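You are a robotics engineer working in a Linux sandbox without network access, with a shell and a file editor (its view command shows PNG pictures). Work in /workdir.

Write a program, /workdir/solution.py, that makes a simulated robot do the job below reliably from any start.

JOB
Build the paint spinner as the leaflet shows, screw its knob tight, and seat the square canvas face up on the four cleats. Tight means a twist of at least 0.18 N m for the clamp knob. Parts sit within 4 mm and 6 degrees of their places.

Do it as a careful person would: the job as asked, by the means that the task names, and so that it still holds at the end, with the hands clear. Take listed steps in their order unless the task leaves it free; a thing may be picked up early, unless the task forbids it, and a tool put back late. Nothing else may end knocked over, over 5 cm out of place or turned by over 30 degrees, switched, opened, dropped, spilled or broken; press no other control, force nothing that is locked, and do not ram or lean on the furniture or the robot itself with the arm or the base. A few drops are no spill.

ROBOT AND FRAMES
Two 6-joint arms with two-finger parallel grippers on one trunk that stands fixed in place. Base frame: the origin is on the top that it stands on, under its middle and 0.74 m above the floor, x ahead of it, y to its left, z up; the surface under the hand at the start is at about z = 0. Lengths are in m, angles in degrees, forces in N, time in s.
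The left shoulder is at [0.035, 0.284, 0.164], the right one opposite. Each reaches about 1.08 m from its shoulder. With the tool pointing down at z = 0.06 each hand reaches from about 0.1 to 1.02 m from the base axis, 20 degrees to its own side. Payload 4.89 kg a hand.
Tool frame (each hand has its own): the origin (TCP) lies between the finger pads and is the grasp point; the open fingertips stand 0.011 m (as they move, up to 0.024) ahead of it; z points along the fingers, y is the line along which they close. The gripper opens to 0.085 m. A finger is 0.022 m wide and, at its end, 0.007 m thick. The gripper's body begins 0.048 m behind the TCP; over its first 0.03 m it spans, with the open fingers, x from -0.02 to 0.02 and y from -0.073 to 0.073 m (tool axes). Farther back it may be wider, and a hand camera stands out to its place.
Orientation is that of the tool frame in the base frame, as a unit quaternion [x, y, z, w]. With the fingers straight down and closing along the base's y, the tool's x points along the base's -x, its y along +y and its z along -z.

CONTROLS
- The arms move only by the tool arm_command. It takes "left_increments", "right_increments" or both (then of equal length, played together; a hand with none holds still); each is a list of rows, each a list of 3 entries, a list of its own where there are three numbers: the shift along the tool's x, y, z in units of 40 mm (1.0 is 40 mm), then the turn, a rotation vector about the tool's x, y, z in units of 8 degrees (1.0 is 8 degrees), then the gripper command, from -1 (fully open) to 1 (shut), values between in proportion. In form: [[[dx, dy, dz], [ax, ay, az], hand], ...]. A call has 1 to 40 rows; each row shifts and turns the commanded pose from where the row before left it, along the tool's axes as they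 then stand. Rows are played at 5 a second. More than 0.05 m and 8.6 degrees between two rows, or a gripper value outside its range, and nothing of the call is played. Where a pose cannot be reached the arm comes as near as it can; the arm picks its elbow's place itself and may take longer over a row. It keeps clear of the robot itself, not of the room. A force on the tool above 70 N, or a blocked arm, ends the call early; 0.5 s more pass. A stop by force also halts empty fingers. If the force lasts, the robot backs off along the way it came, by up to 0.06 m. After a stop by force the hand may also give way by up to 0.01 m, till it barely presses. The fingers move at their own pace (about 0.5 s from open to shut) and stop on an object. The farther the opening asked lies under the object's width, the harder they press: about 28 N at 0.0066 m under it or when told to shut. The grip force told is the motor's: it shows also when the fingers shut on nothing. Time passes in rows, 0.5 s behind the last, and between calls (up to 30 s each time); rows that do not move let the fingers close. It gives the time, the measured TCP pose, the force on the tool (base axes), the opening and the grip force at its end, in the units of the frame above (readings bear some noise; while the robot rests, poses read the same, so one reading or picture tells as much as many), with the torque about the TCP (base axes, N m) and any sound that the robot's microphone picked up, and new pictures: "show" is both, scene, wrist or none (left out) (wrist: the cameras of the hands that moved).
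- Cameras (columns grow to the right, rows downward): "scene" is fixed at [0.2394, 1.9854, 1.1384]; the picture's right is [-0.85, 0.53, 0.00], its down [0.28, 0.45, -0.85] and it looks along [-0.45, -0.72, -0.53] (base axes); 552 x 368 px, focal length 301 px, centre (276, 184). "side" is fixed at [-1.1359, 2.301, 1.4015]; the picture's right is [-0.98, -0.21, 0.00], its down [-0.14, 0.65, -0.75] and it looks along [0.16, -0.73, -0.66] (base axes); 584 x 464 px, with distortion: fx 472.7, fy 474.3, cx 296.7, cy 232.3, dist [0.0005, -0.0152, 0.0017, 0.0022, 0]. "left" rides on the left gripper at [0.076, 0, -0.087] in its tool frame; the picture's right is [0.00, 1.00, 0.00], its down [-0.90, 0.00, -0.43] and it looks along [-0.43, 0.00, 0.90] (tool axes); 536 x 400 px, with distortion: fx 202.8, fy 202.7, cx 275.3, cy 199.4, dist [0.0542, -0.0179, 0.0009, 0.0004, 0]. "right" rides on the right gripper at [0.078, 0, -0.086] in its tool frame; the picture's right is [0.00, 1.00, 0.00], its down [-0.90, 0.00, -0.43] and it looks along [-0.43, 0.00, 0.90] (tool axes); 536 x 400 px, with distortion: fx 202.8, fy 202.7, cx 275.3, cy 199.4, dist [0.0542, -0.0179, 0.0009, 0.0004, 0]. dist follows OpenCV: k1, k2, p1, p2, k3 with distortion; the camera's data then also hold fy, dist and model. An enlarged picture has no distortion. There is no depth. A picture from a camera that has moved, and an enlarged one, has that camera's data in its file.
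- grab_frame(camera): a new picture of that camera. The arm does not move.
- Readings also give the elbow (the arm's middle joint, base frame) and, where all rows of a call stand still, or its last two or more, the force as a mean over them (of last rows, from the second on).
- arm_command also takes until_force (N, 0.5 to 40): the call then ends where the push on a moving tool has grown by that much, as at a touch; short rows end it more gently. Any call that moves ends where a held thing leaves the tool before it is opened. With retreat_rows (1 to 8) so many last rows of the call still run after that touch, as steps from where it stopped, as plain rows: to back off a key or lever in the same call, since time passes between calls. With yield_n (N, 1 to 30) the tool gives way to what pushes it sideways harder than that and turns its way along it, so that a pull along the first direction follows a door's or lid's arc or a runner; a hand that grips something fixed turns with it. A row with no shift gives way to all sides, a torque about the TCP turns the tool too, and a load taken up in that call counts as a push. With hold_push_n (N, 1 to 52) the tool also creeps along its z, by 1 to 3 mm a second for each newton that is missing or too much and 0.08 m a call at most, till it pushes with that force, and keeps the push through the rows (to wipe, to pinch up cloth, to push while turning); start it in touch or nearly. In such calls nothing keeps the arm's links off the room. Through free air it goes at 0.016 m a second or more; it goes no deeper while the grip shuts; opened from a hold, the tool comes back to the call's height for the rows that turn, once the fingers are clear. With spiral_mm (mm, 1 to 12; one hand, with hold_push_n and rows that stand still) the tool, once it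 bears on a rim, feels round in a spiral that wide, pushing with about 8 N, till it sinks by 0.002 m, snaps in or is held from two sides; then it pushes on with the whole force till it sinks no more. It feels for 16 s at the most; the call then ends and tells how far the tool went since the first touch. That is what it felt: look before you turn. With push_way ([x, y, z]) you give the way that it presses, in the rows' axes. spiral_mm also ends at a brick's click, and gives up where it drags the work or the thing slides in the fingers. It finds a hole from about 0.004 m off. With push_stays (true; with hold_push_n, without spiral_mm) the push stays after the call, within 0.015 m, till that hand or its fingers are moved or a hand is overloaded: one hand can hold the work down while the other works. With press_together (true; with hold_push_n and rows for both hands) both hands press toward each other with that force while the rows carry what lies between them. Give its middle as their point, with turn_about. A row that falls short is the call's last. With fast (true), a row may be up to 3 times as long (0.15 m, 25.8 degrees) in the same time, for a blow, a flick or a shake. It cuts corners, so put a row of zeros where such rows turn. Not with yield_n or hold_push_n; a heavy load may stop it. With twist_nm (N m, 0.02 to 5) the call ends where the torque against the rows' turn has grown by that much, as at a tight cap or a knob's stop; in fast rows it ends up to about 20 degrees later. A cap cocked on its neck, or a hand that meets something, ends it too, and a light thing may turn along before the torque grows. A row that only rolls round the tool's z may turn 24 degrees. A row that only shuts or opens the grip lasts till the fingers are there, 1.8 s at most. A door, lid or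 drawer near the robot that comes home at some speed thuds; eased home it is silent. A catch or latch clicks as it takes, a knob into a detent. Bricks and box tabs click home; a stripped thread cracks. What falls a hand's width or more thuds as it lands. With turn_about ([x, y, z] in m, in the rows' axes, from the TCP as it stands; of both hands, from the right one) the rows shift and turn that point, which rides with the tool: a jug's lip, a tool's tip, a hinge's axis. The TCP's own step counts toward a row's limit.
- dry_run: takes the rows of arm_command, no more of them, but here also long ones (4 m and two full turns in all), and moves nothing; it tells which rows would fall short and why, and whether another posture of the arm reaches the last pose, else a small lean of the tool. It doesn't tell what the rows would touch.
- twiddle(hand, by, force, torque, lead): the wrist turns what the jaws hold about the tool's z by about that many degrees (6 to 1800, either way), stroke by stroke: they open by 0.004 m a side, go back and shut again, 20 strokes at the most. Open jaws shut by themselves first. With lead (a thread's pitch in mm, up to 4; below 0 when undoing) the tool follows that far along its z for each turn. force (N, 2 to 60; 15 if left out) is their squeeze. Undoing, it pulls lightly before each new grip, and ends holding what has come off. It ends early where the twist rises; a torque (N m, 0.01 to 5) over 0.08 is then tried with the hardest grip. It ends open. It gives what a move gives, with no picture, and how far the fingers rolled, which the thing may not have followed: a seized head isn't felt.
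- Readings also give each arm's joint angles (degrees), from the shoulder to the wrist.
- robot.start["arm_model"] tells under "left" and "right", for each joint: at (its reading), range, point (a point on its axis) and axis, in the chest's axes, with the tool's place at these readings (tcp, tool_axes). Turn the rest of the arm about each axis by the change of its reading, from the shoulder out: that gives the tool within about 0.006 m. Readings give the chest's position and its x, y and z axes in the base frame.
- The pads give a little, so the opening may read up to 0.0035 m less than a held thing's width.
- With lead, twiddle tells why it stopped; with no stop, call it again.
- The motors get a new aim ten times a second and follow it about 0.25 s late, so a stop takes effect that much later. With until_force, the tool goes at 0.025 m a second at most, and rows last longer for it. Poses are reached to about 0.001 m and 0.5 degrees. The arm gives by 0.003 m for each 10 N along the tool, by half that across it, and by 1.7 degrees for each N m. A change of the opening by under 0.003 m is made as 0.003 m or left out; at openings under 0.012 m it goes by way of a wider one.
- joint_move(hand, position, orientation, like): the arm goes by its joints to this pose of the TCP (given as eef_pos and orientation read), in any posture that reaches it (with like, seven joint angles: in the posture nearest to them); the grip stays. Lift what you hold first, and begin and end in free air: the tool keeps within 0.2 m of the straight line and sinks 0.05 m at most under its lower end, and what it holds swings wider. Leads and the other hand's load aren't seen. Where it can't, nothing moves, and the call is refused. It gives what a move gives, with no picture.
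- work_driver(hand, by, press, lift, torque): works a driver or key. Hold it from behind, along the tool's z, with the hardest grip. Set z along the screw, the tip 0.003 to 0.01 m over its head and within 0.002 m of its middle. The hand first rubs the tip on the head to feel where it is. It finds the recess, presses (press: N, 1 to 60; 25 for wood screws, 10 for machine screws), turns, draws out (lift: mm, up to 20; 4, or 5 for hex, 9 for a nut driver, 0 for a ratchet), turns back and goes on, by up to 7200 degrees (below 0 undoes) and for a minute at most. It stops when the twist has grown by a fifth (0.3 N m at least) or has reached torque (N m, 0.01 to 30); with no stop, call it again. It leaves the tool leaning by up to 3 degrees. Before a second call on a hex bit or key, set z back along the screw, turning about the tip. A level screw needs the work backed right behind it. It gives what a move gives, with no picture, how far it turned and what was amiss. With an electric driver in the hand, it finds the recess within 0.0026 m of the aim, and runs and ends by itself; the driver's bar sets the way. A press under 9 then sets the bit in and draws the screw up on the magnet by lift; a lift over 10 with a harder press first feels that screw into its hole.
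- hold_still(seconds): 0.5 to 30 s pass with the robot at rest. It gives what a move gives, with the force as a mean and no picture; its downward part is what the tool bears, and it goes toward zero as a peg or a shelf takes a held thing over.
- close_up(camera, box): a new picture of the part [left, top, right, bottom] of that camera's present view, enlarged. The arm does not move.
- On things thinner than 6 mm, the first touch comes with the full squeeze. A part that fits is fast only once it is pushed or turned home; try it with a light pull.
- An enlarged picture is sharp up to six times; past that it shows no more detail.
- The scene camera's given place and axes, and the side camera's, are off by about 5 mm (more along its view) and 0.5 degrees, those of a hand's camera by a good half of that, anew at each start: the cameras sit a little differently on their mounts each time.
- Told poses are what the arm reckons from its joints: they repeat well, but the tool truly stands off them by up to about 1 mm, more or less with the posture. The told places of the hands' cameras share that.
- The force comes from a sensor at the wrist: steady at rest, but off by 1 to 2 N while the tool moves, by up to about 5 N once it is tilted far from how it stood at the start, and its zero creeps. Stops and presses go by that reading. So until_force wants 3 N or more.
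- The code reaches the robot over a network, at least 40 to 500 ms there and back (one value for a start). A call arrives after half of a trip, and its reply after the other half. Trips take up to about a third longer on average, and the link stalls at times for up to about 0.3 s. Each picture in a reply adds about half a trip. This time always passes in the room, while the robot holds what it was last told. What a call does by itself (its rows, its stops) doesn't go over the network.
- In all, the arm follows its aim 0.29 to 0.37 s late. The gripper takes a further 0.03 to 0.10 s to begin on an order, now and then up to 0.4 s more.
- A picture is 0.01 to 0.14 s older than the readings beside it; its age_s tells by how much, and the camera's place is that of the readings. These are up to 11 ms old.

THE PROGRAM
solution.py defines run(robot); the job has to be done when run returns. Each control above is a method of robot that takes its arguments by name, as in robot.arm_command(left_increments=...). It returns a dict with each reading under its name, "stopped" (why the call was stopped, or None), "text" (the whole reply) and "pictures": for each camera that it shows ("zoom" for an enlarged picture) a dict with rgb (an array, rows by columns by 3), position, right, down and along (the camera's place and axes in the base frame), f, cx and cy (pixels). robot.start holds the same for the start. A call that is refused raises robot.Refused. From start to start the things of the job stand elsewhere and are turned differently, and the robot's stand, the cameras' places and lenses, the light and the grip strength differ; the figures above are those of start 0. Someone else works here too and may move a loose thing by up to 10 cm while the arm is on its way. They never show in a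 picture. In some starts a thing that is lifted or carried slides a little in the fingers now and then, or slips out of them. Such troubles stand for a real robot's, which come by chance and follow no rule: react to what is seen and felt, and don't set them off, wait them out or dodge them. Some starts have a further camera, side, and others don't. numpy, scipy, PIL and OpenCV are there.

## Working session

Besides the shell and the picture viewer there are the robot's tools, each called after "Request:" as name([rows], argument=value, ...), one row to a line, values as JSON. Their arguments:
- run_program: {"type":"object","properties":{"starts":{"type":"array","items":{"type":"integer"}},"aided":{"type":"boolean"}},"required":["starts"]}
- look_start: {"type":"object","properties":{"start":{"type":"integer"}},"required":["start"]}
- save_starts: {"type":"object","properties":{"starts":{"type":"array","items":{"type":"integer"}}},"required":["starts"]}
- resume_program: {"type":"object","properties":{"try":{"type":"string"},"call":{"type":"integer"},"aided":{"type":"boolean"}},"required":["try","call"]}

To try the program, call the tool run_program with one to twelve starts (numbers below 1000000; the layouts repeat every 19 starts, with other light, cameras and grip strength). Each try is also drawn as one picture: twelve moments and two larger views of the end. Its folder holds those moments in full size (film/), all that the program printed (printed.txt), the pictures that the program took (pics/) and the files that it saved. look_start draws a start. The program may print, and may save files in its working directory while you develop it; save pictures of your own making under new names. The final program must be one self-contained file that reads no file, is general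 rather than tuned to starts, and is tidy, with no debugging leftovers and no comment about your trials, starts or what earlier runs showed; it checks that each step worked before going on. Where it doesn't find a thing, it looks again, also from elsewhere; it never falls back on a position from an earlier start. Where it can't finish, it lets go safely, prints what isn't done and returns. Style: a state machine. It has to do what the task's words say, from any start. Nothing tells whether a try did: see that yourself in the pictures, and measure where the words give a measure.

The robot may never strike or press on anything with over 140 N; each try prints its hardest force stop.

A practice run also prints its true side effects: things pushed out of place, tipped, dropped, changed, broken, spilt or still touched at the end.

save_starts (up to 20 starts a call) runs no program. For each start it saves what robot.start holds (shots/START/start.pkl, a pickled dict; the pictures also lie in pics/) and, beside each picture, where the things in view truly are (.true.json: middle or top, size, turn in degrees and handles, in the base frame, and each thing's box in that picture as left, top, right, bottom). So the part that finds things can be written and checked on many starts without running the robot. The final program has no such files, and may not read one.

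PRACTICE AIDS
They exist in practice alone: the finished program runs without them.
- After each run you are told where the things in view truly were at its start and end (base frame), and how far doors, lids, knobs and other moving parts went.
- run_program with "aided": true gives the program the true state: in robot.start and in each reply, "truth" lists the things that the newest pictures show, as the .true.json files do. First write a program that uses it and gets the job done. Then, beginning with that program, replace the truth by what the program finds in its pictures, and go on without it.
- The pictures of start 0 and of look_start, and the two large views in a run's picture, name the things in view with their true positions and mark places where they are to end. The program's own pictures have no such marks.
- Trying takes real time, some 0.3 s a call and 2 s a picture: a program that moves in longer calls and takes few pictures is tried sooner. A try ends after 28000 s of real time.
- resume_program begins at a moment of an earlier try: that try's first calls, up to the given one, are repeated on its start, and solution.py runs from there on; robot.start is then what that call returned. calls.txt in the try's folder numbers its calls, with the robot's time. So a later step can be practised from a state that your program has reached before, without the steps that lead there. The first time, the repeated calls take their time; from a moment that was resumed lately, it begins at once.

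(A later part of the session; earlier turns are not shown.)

```bash
cd /workdir && ls && wc -l src/*.py
```

```text
build.sh
dev
keep
pics
runs
shots
solution.py
src
start0
tools
   138 src/a_head.py
   282 src/b_arm.py
   139 src/c_cam.py
   262 src/d_shapes.py
   117 src/e_fit.py
   405 src/f_scene.py
   488 src/g_plan.py
   310 src/h_pilot.py
   575 src/i_job.py
  2716 total
```

```bash
cd /workdir && cat src/i_job.py
```

```text
# ------------------------------------------------------------------------------------------- the job

class Step:
    """One step of the leaflet, with its lengths given in millimetres."""

    def __init__(self, words, shape, height, entry=0.0, fall=0.0, yaw=0.0, out=0.0):
        self.words, self.shape = words, shape
        self.seat = upright((height * UP + out * heading(yaw)) * MM, yaw)   # in the spinner's frame
        self.entry = entry * MM     # how far above its seat the part first meets the spinner
        self.fall = fall * MM       # how far above its seat it is let go, where it must not be pressed


TIGHTENING = Step("screw the knob tight", KNOB, 82)
LEAFLET = [Step("slide the bearing onto the spindle", BEARING, 24, 32),
           Step("set the hub on the bearing", HUB, 34, 22),
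           Step("lay the lower arm into the hub", LOWER_ARM, 66, 27.5),
           Step("lay the upper arm across it", UPPER_ARM, 66, 27.5, yaw=90),
           Step("put the washer on the stud", WASHER, 78, 15.5, fall=3.5),
           Step("start the knob on the stud", KNOB, 90.3, 3.2),
           TIGHTENING,
           *[Step("put in a cleat", CLEAT, 67, 11, fall=2.5, yaw=yaw, out=ARM_HOLES[1]) for yaw in (0, 180, 90, 270)],
           Step("seat the canvas", CANVAS, 104.6, 10.5, yaw=45)]
KNOB_TORQUE = 0.3                   # N m, well over the 0.18 that count as tight
KNOB_TRAVEL = 10 * MM               # the fingers follow the knob down no farther than this
LIGHT_TOUCH, FIRM_PUSH = 1.3, 9     # N
ARM_GIVE = 0.3 * MM                 # for each newton along the tool
CROSS_LOAD = (1.0, 1.0, 0.4)        # N; more tips the cross, which may throw the cleats out as it rocks back
LEAST_BITE = 4.5 * MM               # the fingertips must reach so far below a part's top to hold it
SEAT_LEEWAY = 4 * MM                # a touch so near the reckoned height is taken for the seat
PIN_AIMS = ((0.5, 0), (1, 1), (1, -1))      # mm outward and along; a pin sticks most on its hole's inner rim
NUDGES = ((0, 0, 0), (0, 1, 0), (0, -1, 0), (1, 0, 0), (-1, 0, 0), (0, 0, 2), (0, 0, -2),    # mm, mm, degrees
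          (1, 1, 0), (-1, 1, 0), (-1, -1, 0), (1, -1, 0))
MOST_TROUBLES = 12                  # at one step
MOST_FUMBLES = 3                    # in one grip, before the part is laid down and taken anew


class State(enum.Enum):
    START = enum.auto()
    CALIBRATE = enum.auto()
    SURVEY = enum.auto()
    DECIDE = enum.auto()
    PLAN = enum.auto()
    APPROACH = enum.auto()
    GRASP = enum.auto()
    SET_ASIDE = enum.auto()
    CARRY = enum.auto()
    INSERT = enum.auto()
    CHECK = enum.auto()
    TIGHTEN = enum.auto()
    HOIST = enum.auto()
    AUDIT = enum.auto()
    RECOVER = enum.auto()
    FINISH = enum.auto()
    GIVE_UP = enum.auto()
    END = enum.auto()


class Job:
    """The state machine: each state is the method of its name, which gives the next state."""

    def __init__(self, robot):
        self.rig, self.scene = Rig(robot), Scene()
        self.pilot = Pilot(self.scene)
        self.lookout = Lookout(self.rig, self.scene, self.pilot)
        self.uncalibrated = list(self.rig.arms)
        self.views = []             # wide views that have not yet been searched for the parts
        self.done = set()           # the steps of the leaflet that have been seen to be done
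        self.in_doubt = False       # whether the spinner may have changed since it was last seen
        self.troubles = collections.Counter()   # for each count of steps done
        self.fumbles = 0
        self.shunned = []           # the grasps that have been tried at this step
        self.moved = set()          # the parts that have been laid down elsewhere, other than head down
        self.detour = False         # whether the part must first be laid down in a freer place
        self.step = self.part = self.origin = self.arm = self.grasp_plan = self.pick = self.put = None

    def run(self):
        state = State.START
        while state is not State.END:
            try:
                state = getattr(self, state.name.lower())()
            except Exception as trouble:    # whatever went wrong, the job must end with the hands empty and clear
                print(f"{state.name}: {trouble if isinstance(trouble, Trouble) else repr(trouble)}")
                state = State.RECOVER

    # What the states share

    @property
    def to_do(self):
        return [step for step in LEAFLET if step not in self.done]

    @property
    def shape(self):
        """The shape of the part that is due, or of the last one."""
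        return (self.to_do + LEAFLET[-1:])[0].shape

    @property
    def open_steps(self):
        """The steps that this part can do; a cleat may take any free hole."""
        return [step for step in self.to_do if step.shape is self.shape and step is not TIGHTENING]

    @property
    def candidates(self):
        """The loose parts that are due; one that has landed on the spinner is in the way, and comes first."""
        parts = [part for part in self.scene.known(*self.scene.seats) if part.shape is self.shape]
        return [part for part in parts if part.is_perched] or parts

    @property
    def setbacks(self):
        return self.troubles[len(self.done)]

    @property
    def holding(self):
        return any(arm.load for arm in self.rig.arms)

    @property
    def rise(self):
        return {CANVAS: 0.04, CLEAT: 0.032}.get(self.part.shape, 0.07)

    @property
    def watcher(self):
        """The hand whose camera guides the part; its own would see the canvas only edge on."""
        return self.arm.other if self.part.shape is CANVAS and not self.detour else self.arm

    def goals(self, steps):
        """The poses in which the part may be let go."""
        return [self.scene.spinner @ step.seat @ upright(step.fall * UP, yaw)
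                for step in steps for yaw in range(0, 360, step.shape.symmetry or 15)]

    def spare_places(self, as_it_is):
        """Poses in which the part can be laid down, in its present attitude or in the one that suits it best."""
        part, axis = self.part, self.part.pose[:3, 2]
        if part.shape is CANVAS:
            attitudes = [place[:3, :3] for place in quarter_turns(RACK) if is_face_down(part.pose)]
        elif part.shape is KNOB and is_face_down(part.pose) and not as_it_is:     # it is righted by way of its rim
            attitudes = [turn((0, 90, 0)) @ turn((0, 0, spin)) for spin in range(0, 360, 15)]
        else:
            rest = turn(80 * unit(np.cross(UP, axis + (1e-6, 0, 0)))) @ UP if part.shape is CLEAT else UP
            attitudes = [swing(axis, axis if as_it_is else rest) @ part.pose[:3, :3]]
        return [shifted(place, 0.002 * UP)
                for attitude in attitudes for place in self.scene.spare_places(part, attitude)]

    def canvas_routes(self):
        """The routes that bring the canvas over the spinner and the other hand to where it can watch."""
        for post in Planner(self.scene, self.part).watch_posts(self.put)[:4]:
            routes = self.pilot.routes_for_both(self.put.hover, post)
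            if routes:
                return routes
        self.shunned.append((self.arm, self.put.there.tool))
        raise Trouble("there is no free way to the spinner for both hands")

    def let_go(self, opening):
        arm = self.arm
        arm.load = None
        arm.jaws(opening)
        canvas = self.part.shape is CANVAS
        out = arm.aim @ pose(-SIDEWAYS_EXIT * canvas * UP)
        arm.glide(out, out, shifted(out, (0.04 if canvas else 0.07) * UP), step=0.015)

    def verify(self, arm, part, step):
        """Looks whether the part sits as the step asks, and if so counts the step as done."""
        if self.lookout.is_seated(arm, part, step.seat):
            self.scene.build_in(part, step.seat)
            self.done.add(step)
        return step in self.done

    def strike_off(self, part):
        """Counts the part as not built in."""
        seat = self.scene.seats.pop(part, None)
        self.done -= {step for step in LEAFLET if step.seat is seat}

    # The states

    def start(self):
        for arm in self.rig.arms:
            arm.glide(self.lookout.overhead(arm), step=0.04)
        return State.DECIDE

    def decide(self):
        self.in_doubt, self.rig.bumped = self.in_doubt or self.rig.bumped, False
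        if self.uncalibrated:
            return State.CALIBRATE
        if self.scene.lost:
            return State.SURVEY
        if self.holding and (self.detour or self.fumbles >= MOST_FUMBLES or self.part.shape is not self.shape):
            return State.SET_ASIDE
        if self.scene.buried and not self.holding:
            return self.fetch(self.scene.canvas)
        if self.in_doubt:
            return State.AUDIT
        if self.holding:
            return State.CARRY
        if not self.to_do:
            return State.FINISH
        if self.to_do[0] is TIGHTENING:
            return State.TIGHTEN
        return self.fetch(self.candidates[0]) if self.candidates else State.SURVEY

    @staticmethod
    def fetch(part):
        """A canvas that lies face up is too wide for one hand."""
        return State.HOIST if part.shape is CANVAS and is_face_up(part.pose) else State.PLAN

    def calibrate(self):
        scene = self.scene
        self.views = self.lookout.sweep(LOOKOUTS + FURTHER_LOOKOUTS * bool(self.troubles))
        for arm in self.rig.arms:
            arm.camera.balance(self.views)
        scene.find_board(self.views)
        scene.find(self.views, [scene.foot, scene.canvas])
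        if scene.foot.pose is None:
            raise Trouble("the foot was not found")
        self.pilot.choose_parks(self.rig.arms)
        while self.uncalibrated:
            self.lookout.calibrate(self.uncalibrated[0])
            self.uncalibrated.pop(0)
        scene.find_board(self.views)
        return State.SURVEY

    def survey(self):
        scene, held = self.scene, [arm.load for arm in self.rig.arms]
        self.in_doubt |= scene.lost
        scene.astray |= {part.shape for part in scene.parts if part.pose is None and self.troubles}
        views, self.views = self.views or self.lookout.sweep(LOOKOUTS), []
        complete = (self.setbacks < 3 and scene.take_stock(views, held)
                    or scene.take_stock(views + self.lookout.sweep(FURTHER_LOOKOUTS), held))
        scene.lost, self.in_doubt = False, self.in_doubt or not complete
        if scene.canvas in self.candidates and not self.holding and abs(tilt_of(scene.canvas.pose) - 90) < 20:
            self.lookout.inspect_standing_canvas()
        if not complete:
            raise Trouble("not found: " + ", ".join(part.name for part in scene.parts if part.pose is None))
        return State.DECIDE

    def plan(self):
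        scene = self.scene
        if self.shape is HUB:
            scene.place_spinner(upright(scene.spinner[:3, 3], scene.freest_yaw()))
        for way, dearest in (("direct", 6), ("direct", 11), ("aside", 20), ("direct", np.inf), ("pinch", np.inf)):
            for self.part in sorted(self.candidates, key=lambda part: tilt_of(part.pose) > 45):
                if way == "aside" and self.part in self.moved:
                    continue
                self.detour = way != "direct"
                goals = self.spare_places(as_it_is=way == "pinch") if self.detour else self.goals(self.open_steps)
                choice = pinches(self.part) if way == "pinch" else grasps(self.part)
                plan = Planner(scene, self.part, self.shunned).transfer(choice, goals, self.rise, dearest)
                if plan:
                    self.grasp_plan, self.pick, self.put = plan
                    self.arm = self.pick.there.arm
                    self.shunned.append((self.arm, self.pick.there.tool))
                    return State.APPROACH
        self.part.pose = None
        raise Trouble(f"there is no way to take hold of the {self.part.name}")

    def approach(self):
        arm, pick = self.arm, self.pick
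        if self.watcher is not arm:
            self.lookout.locate(self.lookout.overlook(Planner(self.scene, self.part).watch_posts(self.put)))
        arm.jaws(pick.opening)
        if not self.pilot.go(pick.hover, (pick.there, self.put.hover, self.put.there)):
            self.pilot.travel(pick.hover, pick.there)
        if not self.lookout.inspect(arm, self.part):
            raise Trouble(f"the {self.part.name} is not where it was")
        leeway = np.clip(3 * self.setbacks, 4, 12) * MM, 7 + min(2 * self.setbacks, 6)    # more for a part that rolls
        if not is_near(pick.there.tool, self.part.pose @ self.grasp_plan.tool, *leeway):
            self.shunned.pop()
            raise Trouble(f"the {self.part.name} lies otherwise than it seemed to")
        if self.watcher is not arm:
            with arm.as_if_holding(self.part, inverse(self.grasp_plan.tool)):
                self.canvas_routes()
        return State.GRASP

    def grasp(self):
        arm, part, pick = self.arm, self.part, self.pick
        there = part.pose @ self.grasp_plan.tool
        bite = part.corners[:, 2].max() - fingers_at(there, self.grasp_plan.width).corners[:, 2].min()
        there = shifted(there, min(bite - LEAST_BITE, 0) * UP)
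        hover = shifted(there, pick.hover.tool[:3, 3] - pick.there.tool[:3, 3])
        arm.settle(hover)
        if arm.move(there, step=0.004, until_force=5) and norm(arm.tool[:3, 3] - there[:3, 3]) > 0.002:
            arm.glide(hover, step=0.015)
            raise Trouble(f"the fingers met something on their way to the {part.name}")
        arm.jaws(0.0)
        if abs(arm.width + 0.001 - self.grasp_plan.width) > self.grasp_plan.leeway:
            arm.jaws(pick.opening)
            arm.glide(hover, step=0.015)
            raise Trouble(f"the fingers did not close on the {part.name} as they should")
        arm.load, arm.grip, self.fumbles = part, inverse(arm.tool) @ part.pose, 0
        self.origin = part.pose
        if arm.move(Posture.of(arm).lifted(0.014), hover, step=0.005, until_force=12):
            arm.move(there, step=0.005, until_force=12)
            arm.load = None
            arm.jaws(pick.opening)
            arm.glide(hover, step=0.015)
            raise Trouble(f"the {part.name} is caught on something")
        return State.DECIDE

    def set_aside(self):
        arm, part, planner = self.arm, self.part, Planner(self.scene, self.part)
        choices = [self.spare_places(as_it_is) for as_it_is in (self.grasp_plan.leeway > 0.003, True)]
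        for goals in filter(None, choices + [[shifted(self.origin, 0.002 * UP)]]):
            put = planner.put(arm, arm.grip, arm.width, goals, self.rise)
            if put and self.pilot.go(put.hover, [put.there]):
                if part.shape is CANVAS and not self.feel_in(shifted(put.there.tool, 0.017 * UP)):
                    arm.glide(put.hover.tool, step=0.015)
                    break
                depth = arm.aim[2, 3] - put.there.tool[2, 3] + 0.006
                arm.move(shifted(arm.aim, -depth * UP), step=0.003, until_force=4)
                self.let_go(put.opening)
                part.pose = self.scene.resting(part.shape, part.pose[:3, :3], part.middle)
                if part.shape is CANVAS:
                    part.pose = edge_up(part.pose)
                elif tilt_of(part.pose) < 110:
                    self.moved.add(part)
                return State.RECOVER
        raise Trouble(f"there is no place to lay the {part.name} down")

    def carry(self):
        arm, planner = self.arm, Planner(self.scene, self.part, self.shunned)
        if self.watcher is arm:
            self.lookout.gauge(arm, arm)
        self.put = planner.put(arm, arm.grip, arm.width, self.goals(self.open_steps), self.rise)
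        if not self.put:
            return State.SET_ASIDE
        if self.watcher is arm:
            self.pilot.travel(self.put.hover, self.put.there)
        else:
            self.pilot.follow(self.canvas_routes())
        if self.rig.bumped:
            raise Trouble("something was touched on the way")
        return State.INSERT

    def insert(self):
        scene, arm, part, before = self.scene, self.arm, self.part, self.scene.spinner
        self.lookout.locate(self.watcher)
        if scene.covered and is_near(before, scene.spinner, 0.003, 3):
            scene.place_spinner(before)     # what was measured with the whole cross in view is more exact
        self.lookout.gauge(arm, self.watcher)
        step = self.step = min(self.open_steps, key=lambda step: norm((scene.spinner @ step.seat - part.pose)[:2, 3]))
        goal = most_like(part.shape, self.goals([step])[0], part.pose)
        if angle_between(part.pose[:3, 2], UP) > 8:
            raise Trouble(f"the {part.name} does not lie right way up in the fingers")
        if part.shape is CLEAT:
            aside = (scene.spinner @ step.seat)[:3, :2] @ PIN_AIMS[self.fumbles % len(PIN_AIMS)] * MM
            goal = shifted(self.lookout.find_hole(arm, goal), aside)
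        there = goal @ inverse(arm.grip)
        arm.settle(shifted(there, (step.entry - step.fall + 0.003) * UP))
        self.in_doubt = True
        if not {CLEAT: self.pin_in, CANVAS: self.lay_on}.get(part.shape, self.feel_in)(there):
            self.in_doubt = part.shape is CANVAS
            arm.glide(shifted(arm.aim, step.entry * UP), step=0.002)
            arm.glide(shifted(there, self.rise * UP), step=0.015)
            raise Trouble(f"the {part.name} did not go onto its seat")
        self.let_go(self.put.opening)
        return State.CHECK

    def feel_in(self, home):
        """Lowers the held part till it bears, nudging it where it catches; tells whether the tool got home."""
        arm, goal = self.arm, home @ self.arm.grip
        frame, free = upright(goal[:3, 3], yaw_of(goal)), arm.force
        leeway = 0.005 if self.part.shape is WASHER else 0.0015      # the washer slides down the rest by itself
        beyond = 0.005 * (self.part.shape is KNOB)      # let go before it bears, the knob may topple off the stud
        for x, y, spin in NUDGES:
            there = frame @ upright((x * MM, y * MM, 0), spin) @ inverse(frame) @ home
            relief = ARM_GIVE * max((arm.force - free)[2] - FIRM_PUSH, 0)
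            arm.move(shifted(there, UP * (arm.aim[2, 3] + relief - there[2, 3])))
            arm.aim = shifted(arm.aim, -relief * UP)    # that only eased the push, and the tool stayed
            arm.move(shifted(there, -beyond * UP), step=0.002, until_force=FIRM_PUSH, yield_n=1.5)
            if arm.tool[2, 3] - there[2, 3] < leeway:
                return True
        return False

    @staticmethod
    def ease_down(arm, height):
        """Lowers the tool bit by bit to this height, or till it touches; gives the force in free air."""
        forces = [arm.feel(arm.aim)] * 3
        for _ in range(round((arm.tool[2, 3] - height) / MM)):
            forces.append(arm.feel(shifted(arm.aim, -MM * UP)))
            if (forces[-1] - np.mean(forces[-5:-2], axis=0))[2] > LIGHT_TOUCH:
                break
        return np.mean(forces[2:6], axis=0)

    def pin_in(self, there):
        """Lowers a cleat into its hole and takes its load off the cross; tells whether it went in."""
        arm = self.arm
        free = self.ease_down(arm, there[2, 3])
        if arm.tool[2, 3] - there[2, 3] > 0.002:
            return False
        for _ in range(2):
            load = arm.force - free
            relief = np.sign(load) * (np.r_[np.abs(load[:2]), load[2]] > CROSS_LOAD)
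            if relief.any():
                arm.feel(shifted(arm.aim, MM * relief))
        return True

    def lay_on(self, there):
        """Lowers the canvas till the cleats bear it; tells whether that is on their shoulders."""
        self.ease_down(self.arm, there[2, 3] - SEAT_LEEWAY)
        return self.arm.tool[2, 3] - there[2, 3] < SEAT_LEEWAY

    def check(self):
        if self.part.shape is not CANVAS:
            self.lookout.locate(self.watcher)
        if not self.verify(self.watcher, self.part, self.step):
            raise Trouble(f"the {self.part.name} does not sit in its place")
        self.shunned = []
        self.in_doubt = self.shape is CANVAS    # the cleats are counted over before and after it goes on
        return State.DECIDE

    def tighten(self):
        scene = self.scene
        for worker, helper in Planner(scene, None).stations()[:6]:
            for reach in (worker, helper):
                reach.there.arm.jaws(reach.opening)
            if self.pilot.follow(self.pilot.routes_for_both(worker.hover, helper.hover)):
                break
        else:
            raise Trouble("there is no room for both hands at the spinner")
        arm, before = worker.there.arm, scene.spinner
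        self.lookout.locate(arm)
        change = scene.spinner @ inverse(before)
        self.in_doubt = True
        try:
            arm.other.settle(change @ helper.hover.tool)
            if arm.other.move(change @ helper.there.tool, step=0.004, until_force=4):
                raise Trouble("the hand that is to hold the cross met something")
            arm.other.jaws(0.028)
            arm.settle(change @ worker.there.tool)
            tight = self.screw(arm)
        finally:
            for reach in (worker, helper):
                hand = reach.there.arm
                hand.jaws(reach.opening)
                hand.glide(shifted(hand.aim, reach.hover.tool[:3, 3] - reach.there.tool[:3, 3]), step=0.015)
        self.lookout.locate(arm)
        if not (tight and self.verify(arm, scene.knob, TIGHTENING)):
            raise Trouble("the knob is not screwed down tight")
        self.in_doubt = False
        return State.DECIDE

    def screw(self, arm):
        """Turns the knob down, stroke by stroke; tells whether the twist rose to the torque wanted."""
        lowest = arm.tool[2, 3] - KNOB_TRAVEL
        for _ in range(5):
            angle = float(np.clip(360 * (arm.tool[2, 3] - lowest) / (THREAD_PITCH * MM), 30, 1800))
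            reply = self.rig.call("twiddle", hand=arm.name, by=angle, lead=THREAD_PITCH, torque=KNOB_TORQUE)
            arm.aim, arm.opening = arm.tool, arm.width
            if "torque asked for" in (reply["stopped"] or ""):
                return True
        return False

    def hoist(self):
        """Carries a face-up canvas between both hands: off the spinner if it lies on it, else onto the cleats."""
        scene, canvas, planner = self.scene, self.scene.canvas, Planner(self.scene, self.scene.canvas)
        for arm in self.rig.arms:
            arm.jaws(0.0)
        goals = scene.spare_places(canvas, np.eye(3), 15) if scene.buried else self.goals(self.open_steps)
        for pair, waypoints in itertools.islice(planner.hoists(goals), 12):
            hovers = planner.pair_postures(pair, pair.aim @ CLASP_HOVER, CLASP_OPEN)
            if self.pilot.follow(self.pilot.routes_for_both(*hovers)):
                break
        else:
            canvas.pose = None
            raise Trouble("there is no room for both hands at the canvas")
        grip = inverse(pair.aim) @ canvas.pose
        if not (self.lookout.inspect_stray(canvas, self.rig.arms) and is_near(pair.aim @ grip, canvas.pose, 0.005, 4)):
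            raise Trouble("the canvas lies otherwise than it seemed to")
        there, canvas.pose, self.in_doubt = canvas.pose @ inverse(grip), None, True
        pair.aim = pair.aim @ CLASP_HOVER
        try:
            self.carry_between(pair, there, waypoints)
        finally:
            pair.spread_to(CLASP_OPEN)
            pair.glide(pair.aim @ CLASP_HOVER, step=0.015)
        return State.RECOVER

    def carry_between(self, pair, there, waypoints):
        """Comes down beside the canvas, clasps it, and carries it along the waypoints till it bears at the last."""
        pair.glide(there @ pose(-0.03 * UP), step=0.015)
        if pair.move(there, step=0.004, until_force=5):
            raise Trouble("the fingers met something beside the canvas")
        pair.spread_to(CLASP_SHUT)
        for waypoint in waypoints[:-1]:
            if pair.squeeze < 4:
                raise Trouble("the canvas is not held between the hands")
            pair.glide(waypoint, waypoint, waypoint)
        self.ease_down(pair, waypoints[-1][2, 3] - SEAT_LEEWAY)

    def audit(self):
        """Looks the spinner over, for the part that is due and for the cleats."""
        scene, shape = self.scene, CLEAT if self.shape is CANVAS else self.shape
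        arm = self.lookout.overlook(Planner(scene, None).overlooks[self.setbacks::3])
        if shape is CLEAT:
            arm = self.count_over(arm, CANVAS)
            if scene.canvas.pose is None:
                return State.SURVEY
        perhaps_there = [Thing(shape, scene.spinner @ step.seat) for step in self.to_do if step.shape is shape]
        self.lookout.locate(arm, *perhaps_there)
        if scene.covered:
            for cleat in self.lookout.missing_cleats():
                self.strike_off(cleat)
                cleat.pose = None
            if self.to_do:
                self.strike_off(scene.canvas)
        else:
            self.count_over(arm, shape)
        self.in_doubt = False
        return State.DECIDE

    def count_over(self, arm, shape):
        """Finds out anew which parts of this shape are built in, with a second look from elsewhere if one seems
        to be gone; gives the arm that looked last."""
        scene = self.scene
        steps = [step for step in LEAFLET if step.shape is shape and step is not TIGHTENING]
        seats = [(scene.spinner @ step.seat)[:3, 3] for step in steps]
        parts = [part for part in scene.parts if part.shape is shape and part is not arm.other.load
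                 and (part.pose is None or is_face_up(part.pose) and cdist([part.pose[:3, 3]], seats).min() < 0.035)]
        done_before = set(self.done)
        for part in parts:
            self.strike_off(part)
        self.share_out(arm, parts, steps)
        if done_before - self.done:
            eye = Posture.of(arm).eye
            posts = [post for post in Planner(scene, None).overlooks if norm(post.eye - eye) > 0.12]
            arm = self.lookout.overlook(posts + [Posture.of(arm)])
            self.share_out(arm, parts, steps)
        return arm

    def share_out(self, arm, parts, steps):
        """Looks at the seat of each of these steps that is not done, for one of the parts that are not built in."""
        loose = [part for part in parts if part not in self.scene.seats]
        for part in loose:
            part.pose = None
        for step in steps:
            unplaced = [part for part in loose if part.pose is None]
            if unplaced and step not in self.done:
                self.verify(arm, unplaced[0], step)

    def recover(self):
        self.troubles[len(self.done)] += 1
        self.fumbles += 1
        if self.setbacks > MOST_TROUBLES:
            return State.GIVE_UP
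        if self.holding:
            self.rig.call("hold_still", seconds=1.0)
            if self.arm.width < 0.004:
                self.arm.load = self.part.pose = None
                self.in_doubt = True
        if self.arm:
            self.pilot.make_way(self.arm.other, Posture.of(self.arm).spheres, 0.04)
        return State.DECIDE

    def finish(self):
        for arm in self.rig.arms:
            self.pilot.park(arm)
        print("The spinner is built, its knob is tight and the canvas is seated.")
        return State.END

    def give_up(self):
            if self.holding:
                self.set_aside()
            if self.holding:
                self.arm.move(shifted(self.arm.aim, -self.arm.aim[2, 3] * UP), step=0.005, until_force=4)
                self.let_go(self.arm.width + 0.01)
        for arm in self.rig.arms:
                self.pilot.park(arm)
        print("Not done:", "; ".join(step.words for step in self.to_do) or "the last check of the finished spinner")
        return State.END


def run(robot):
    Job(robot).run()
```

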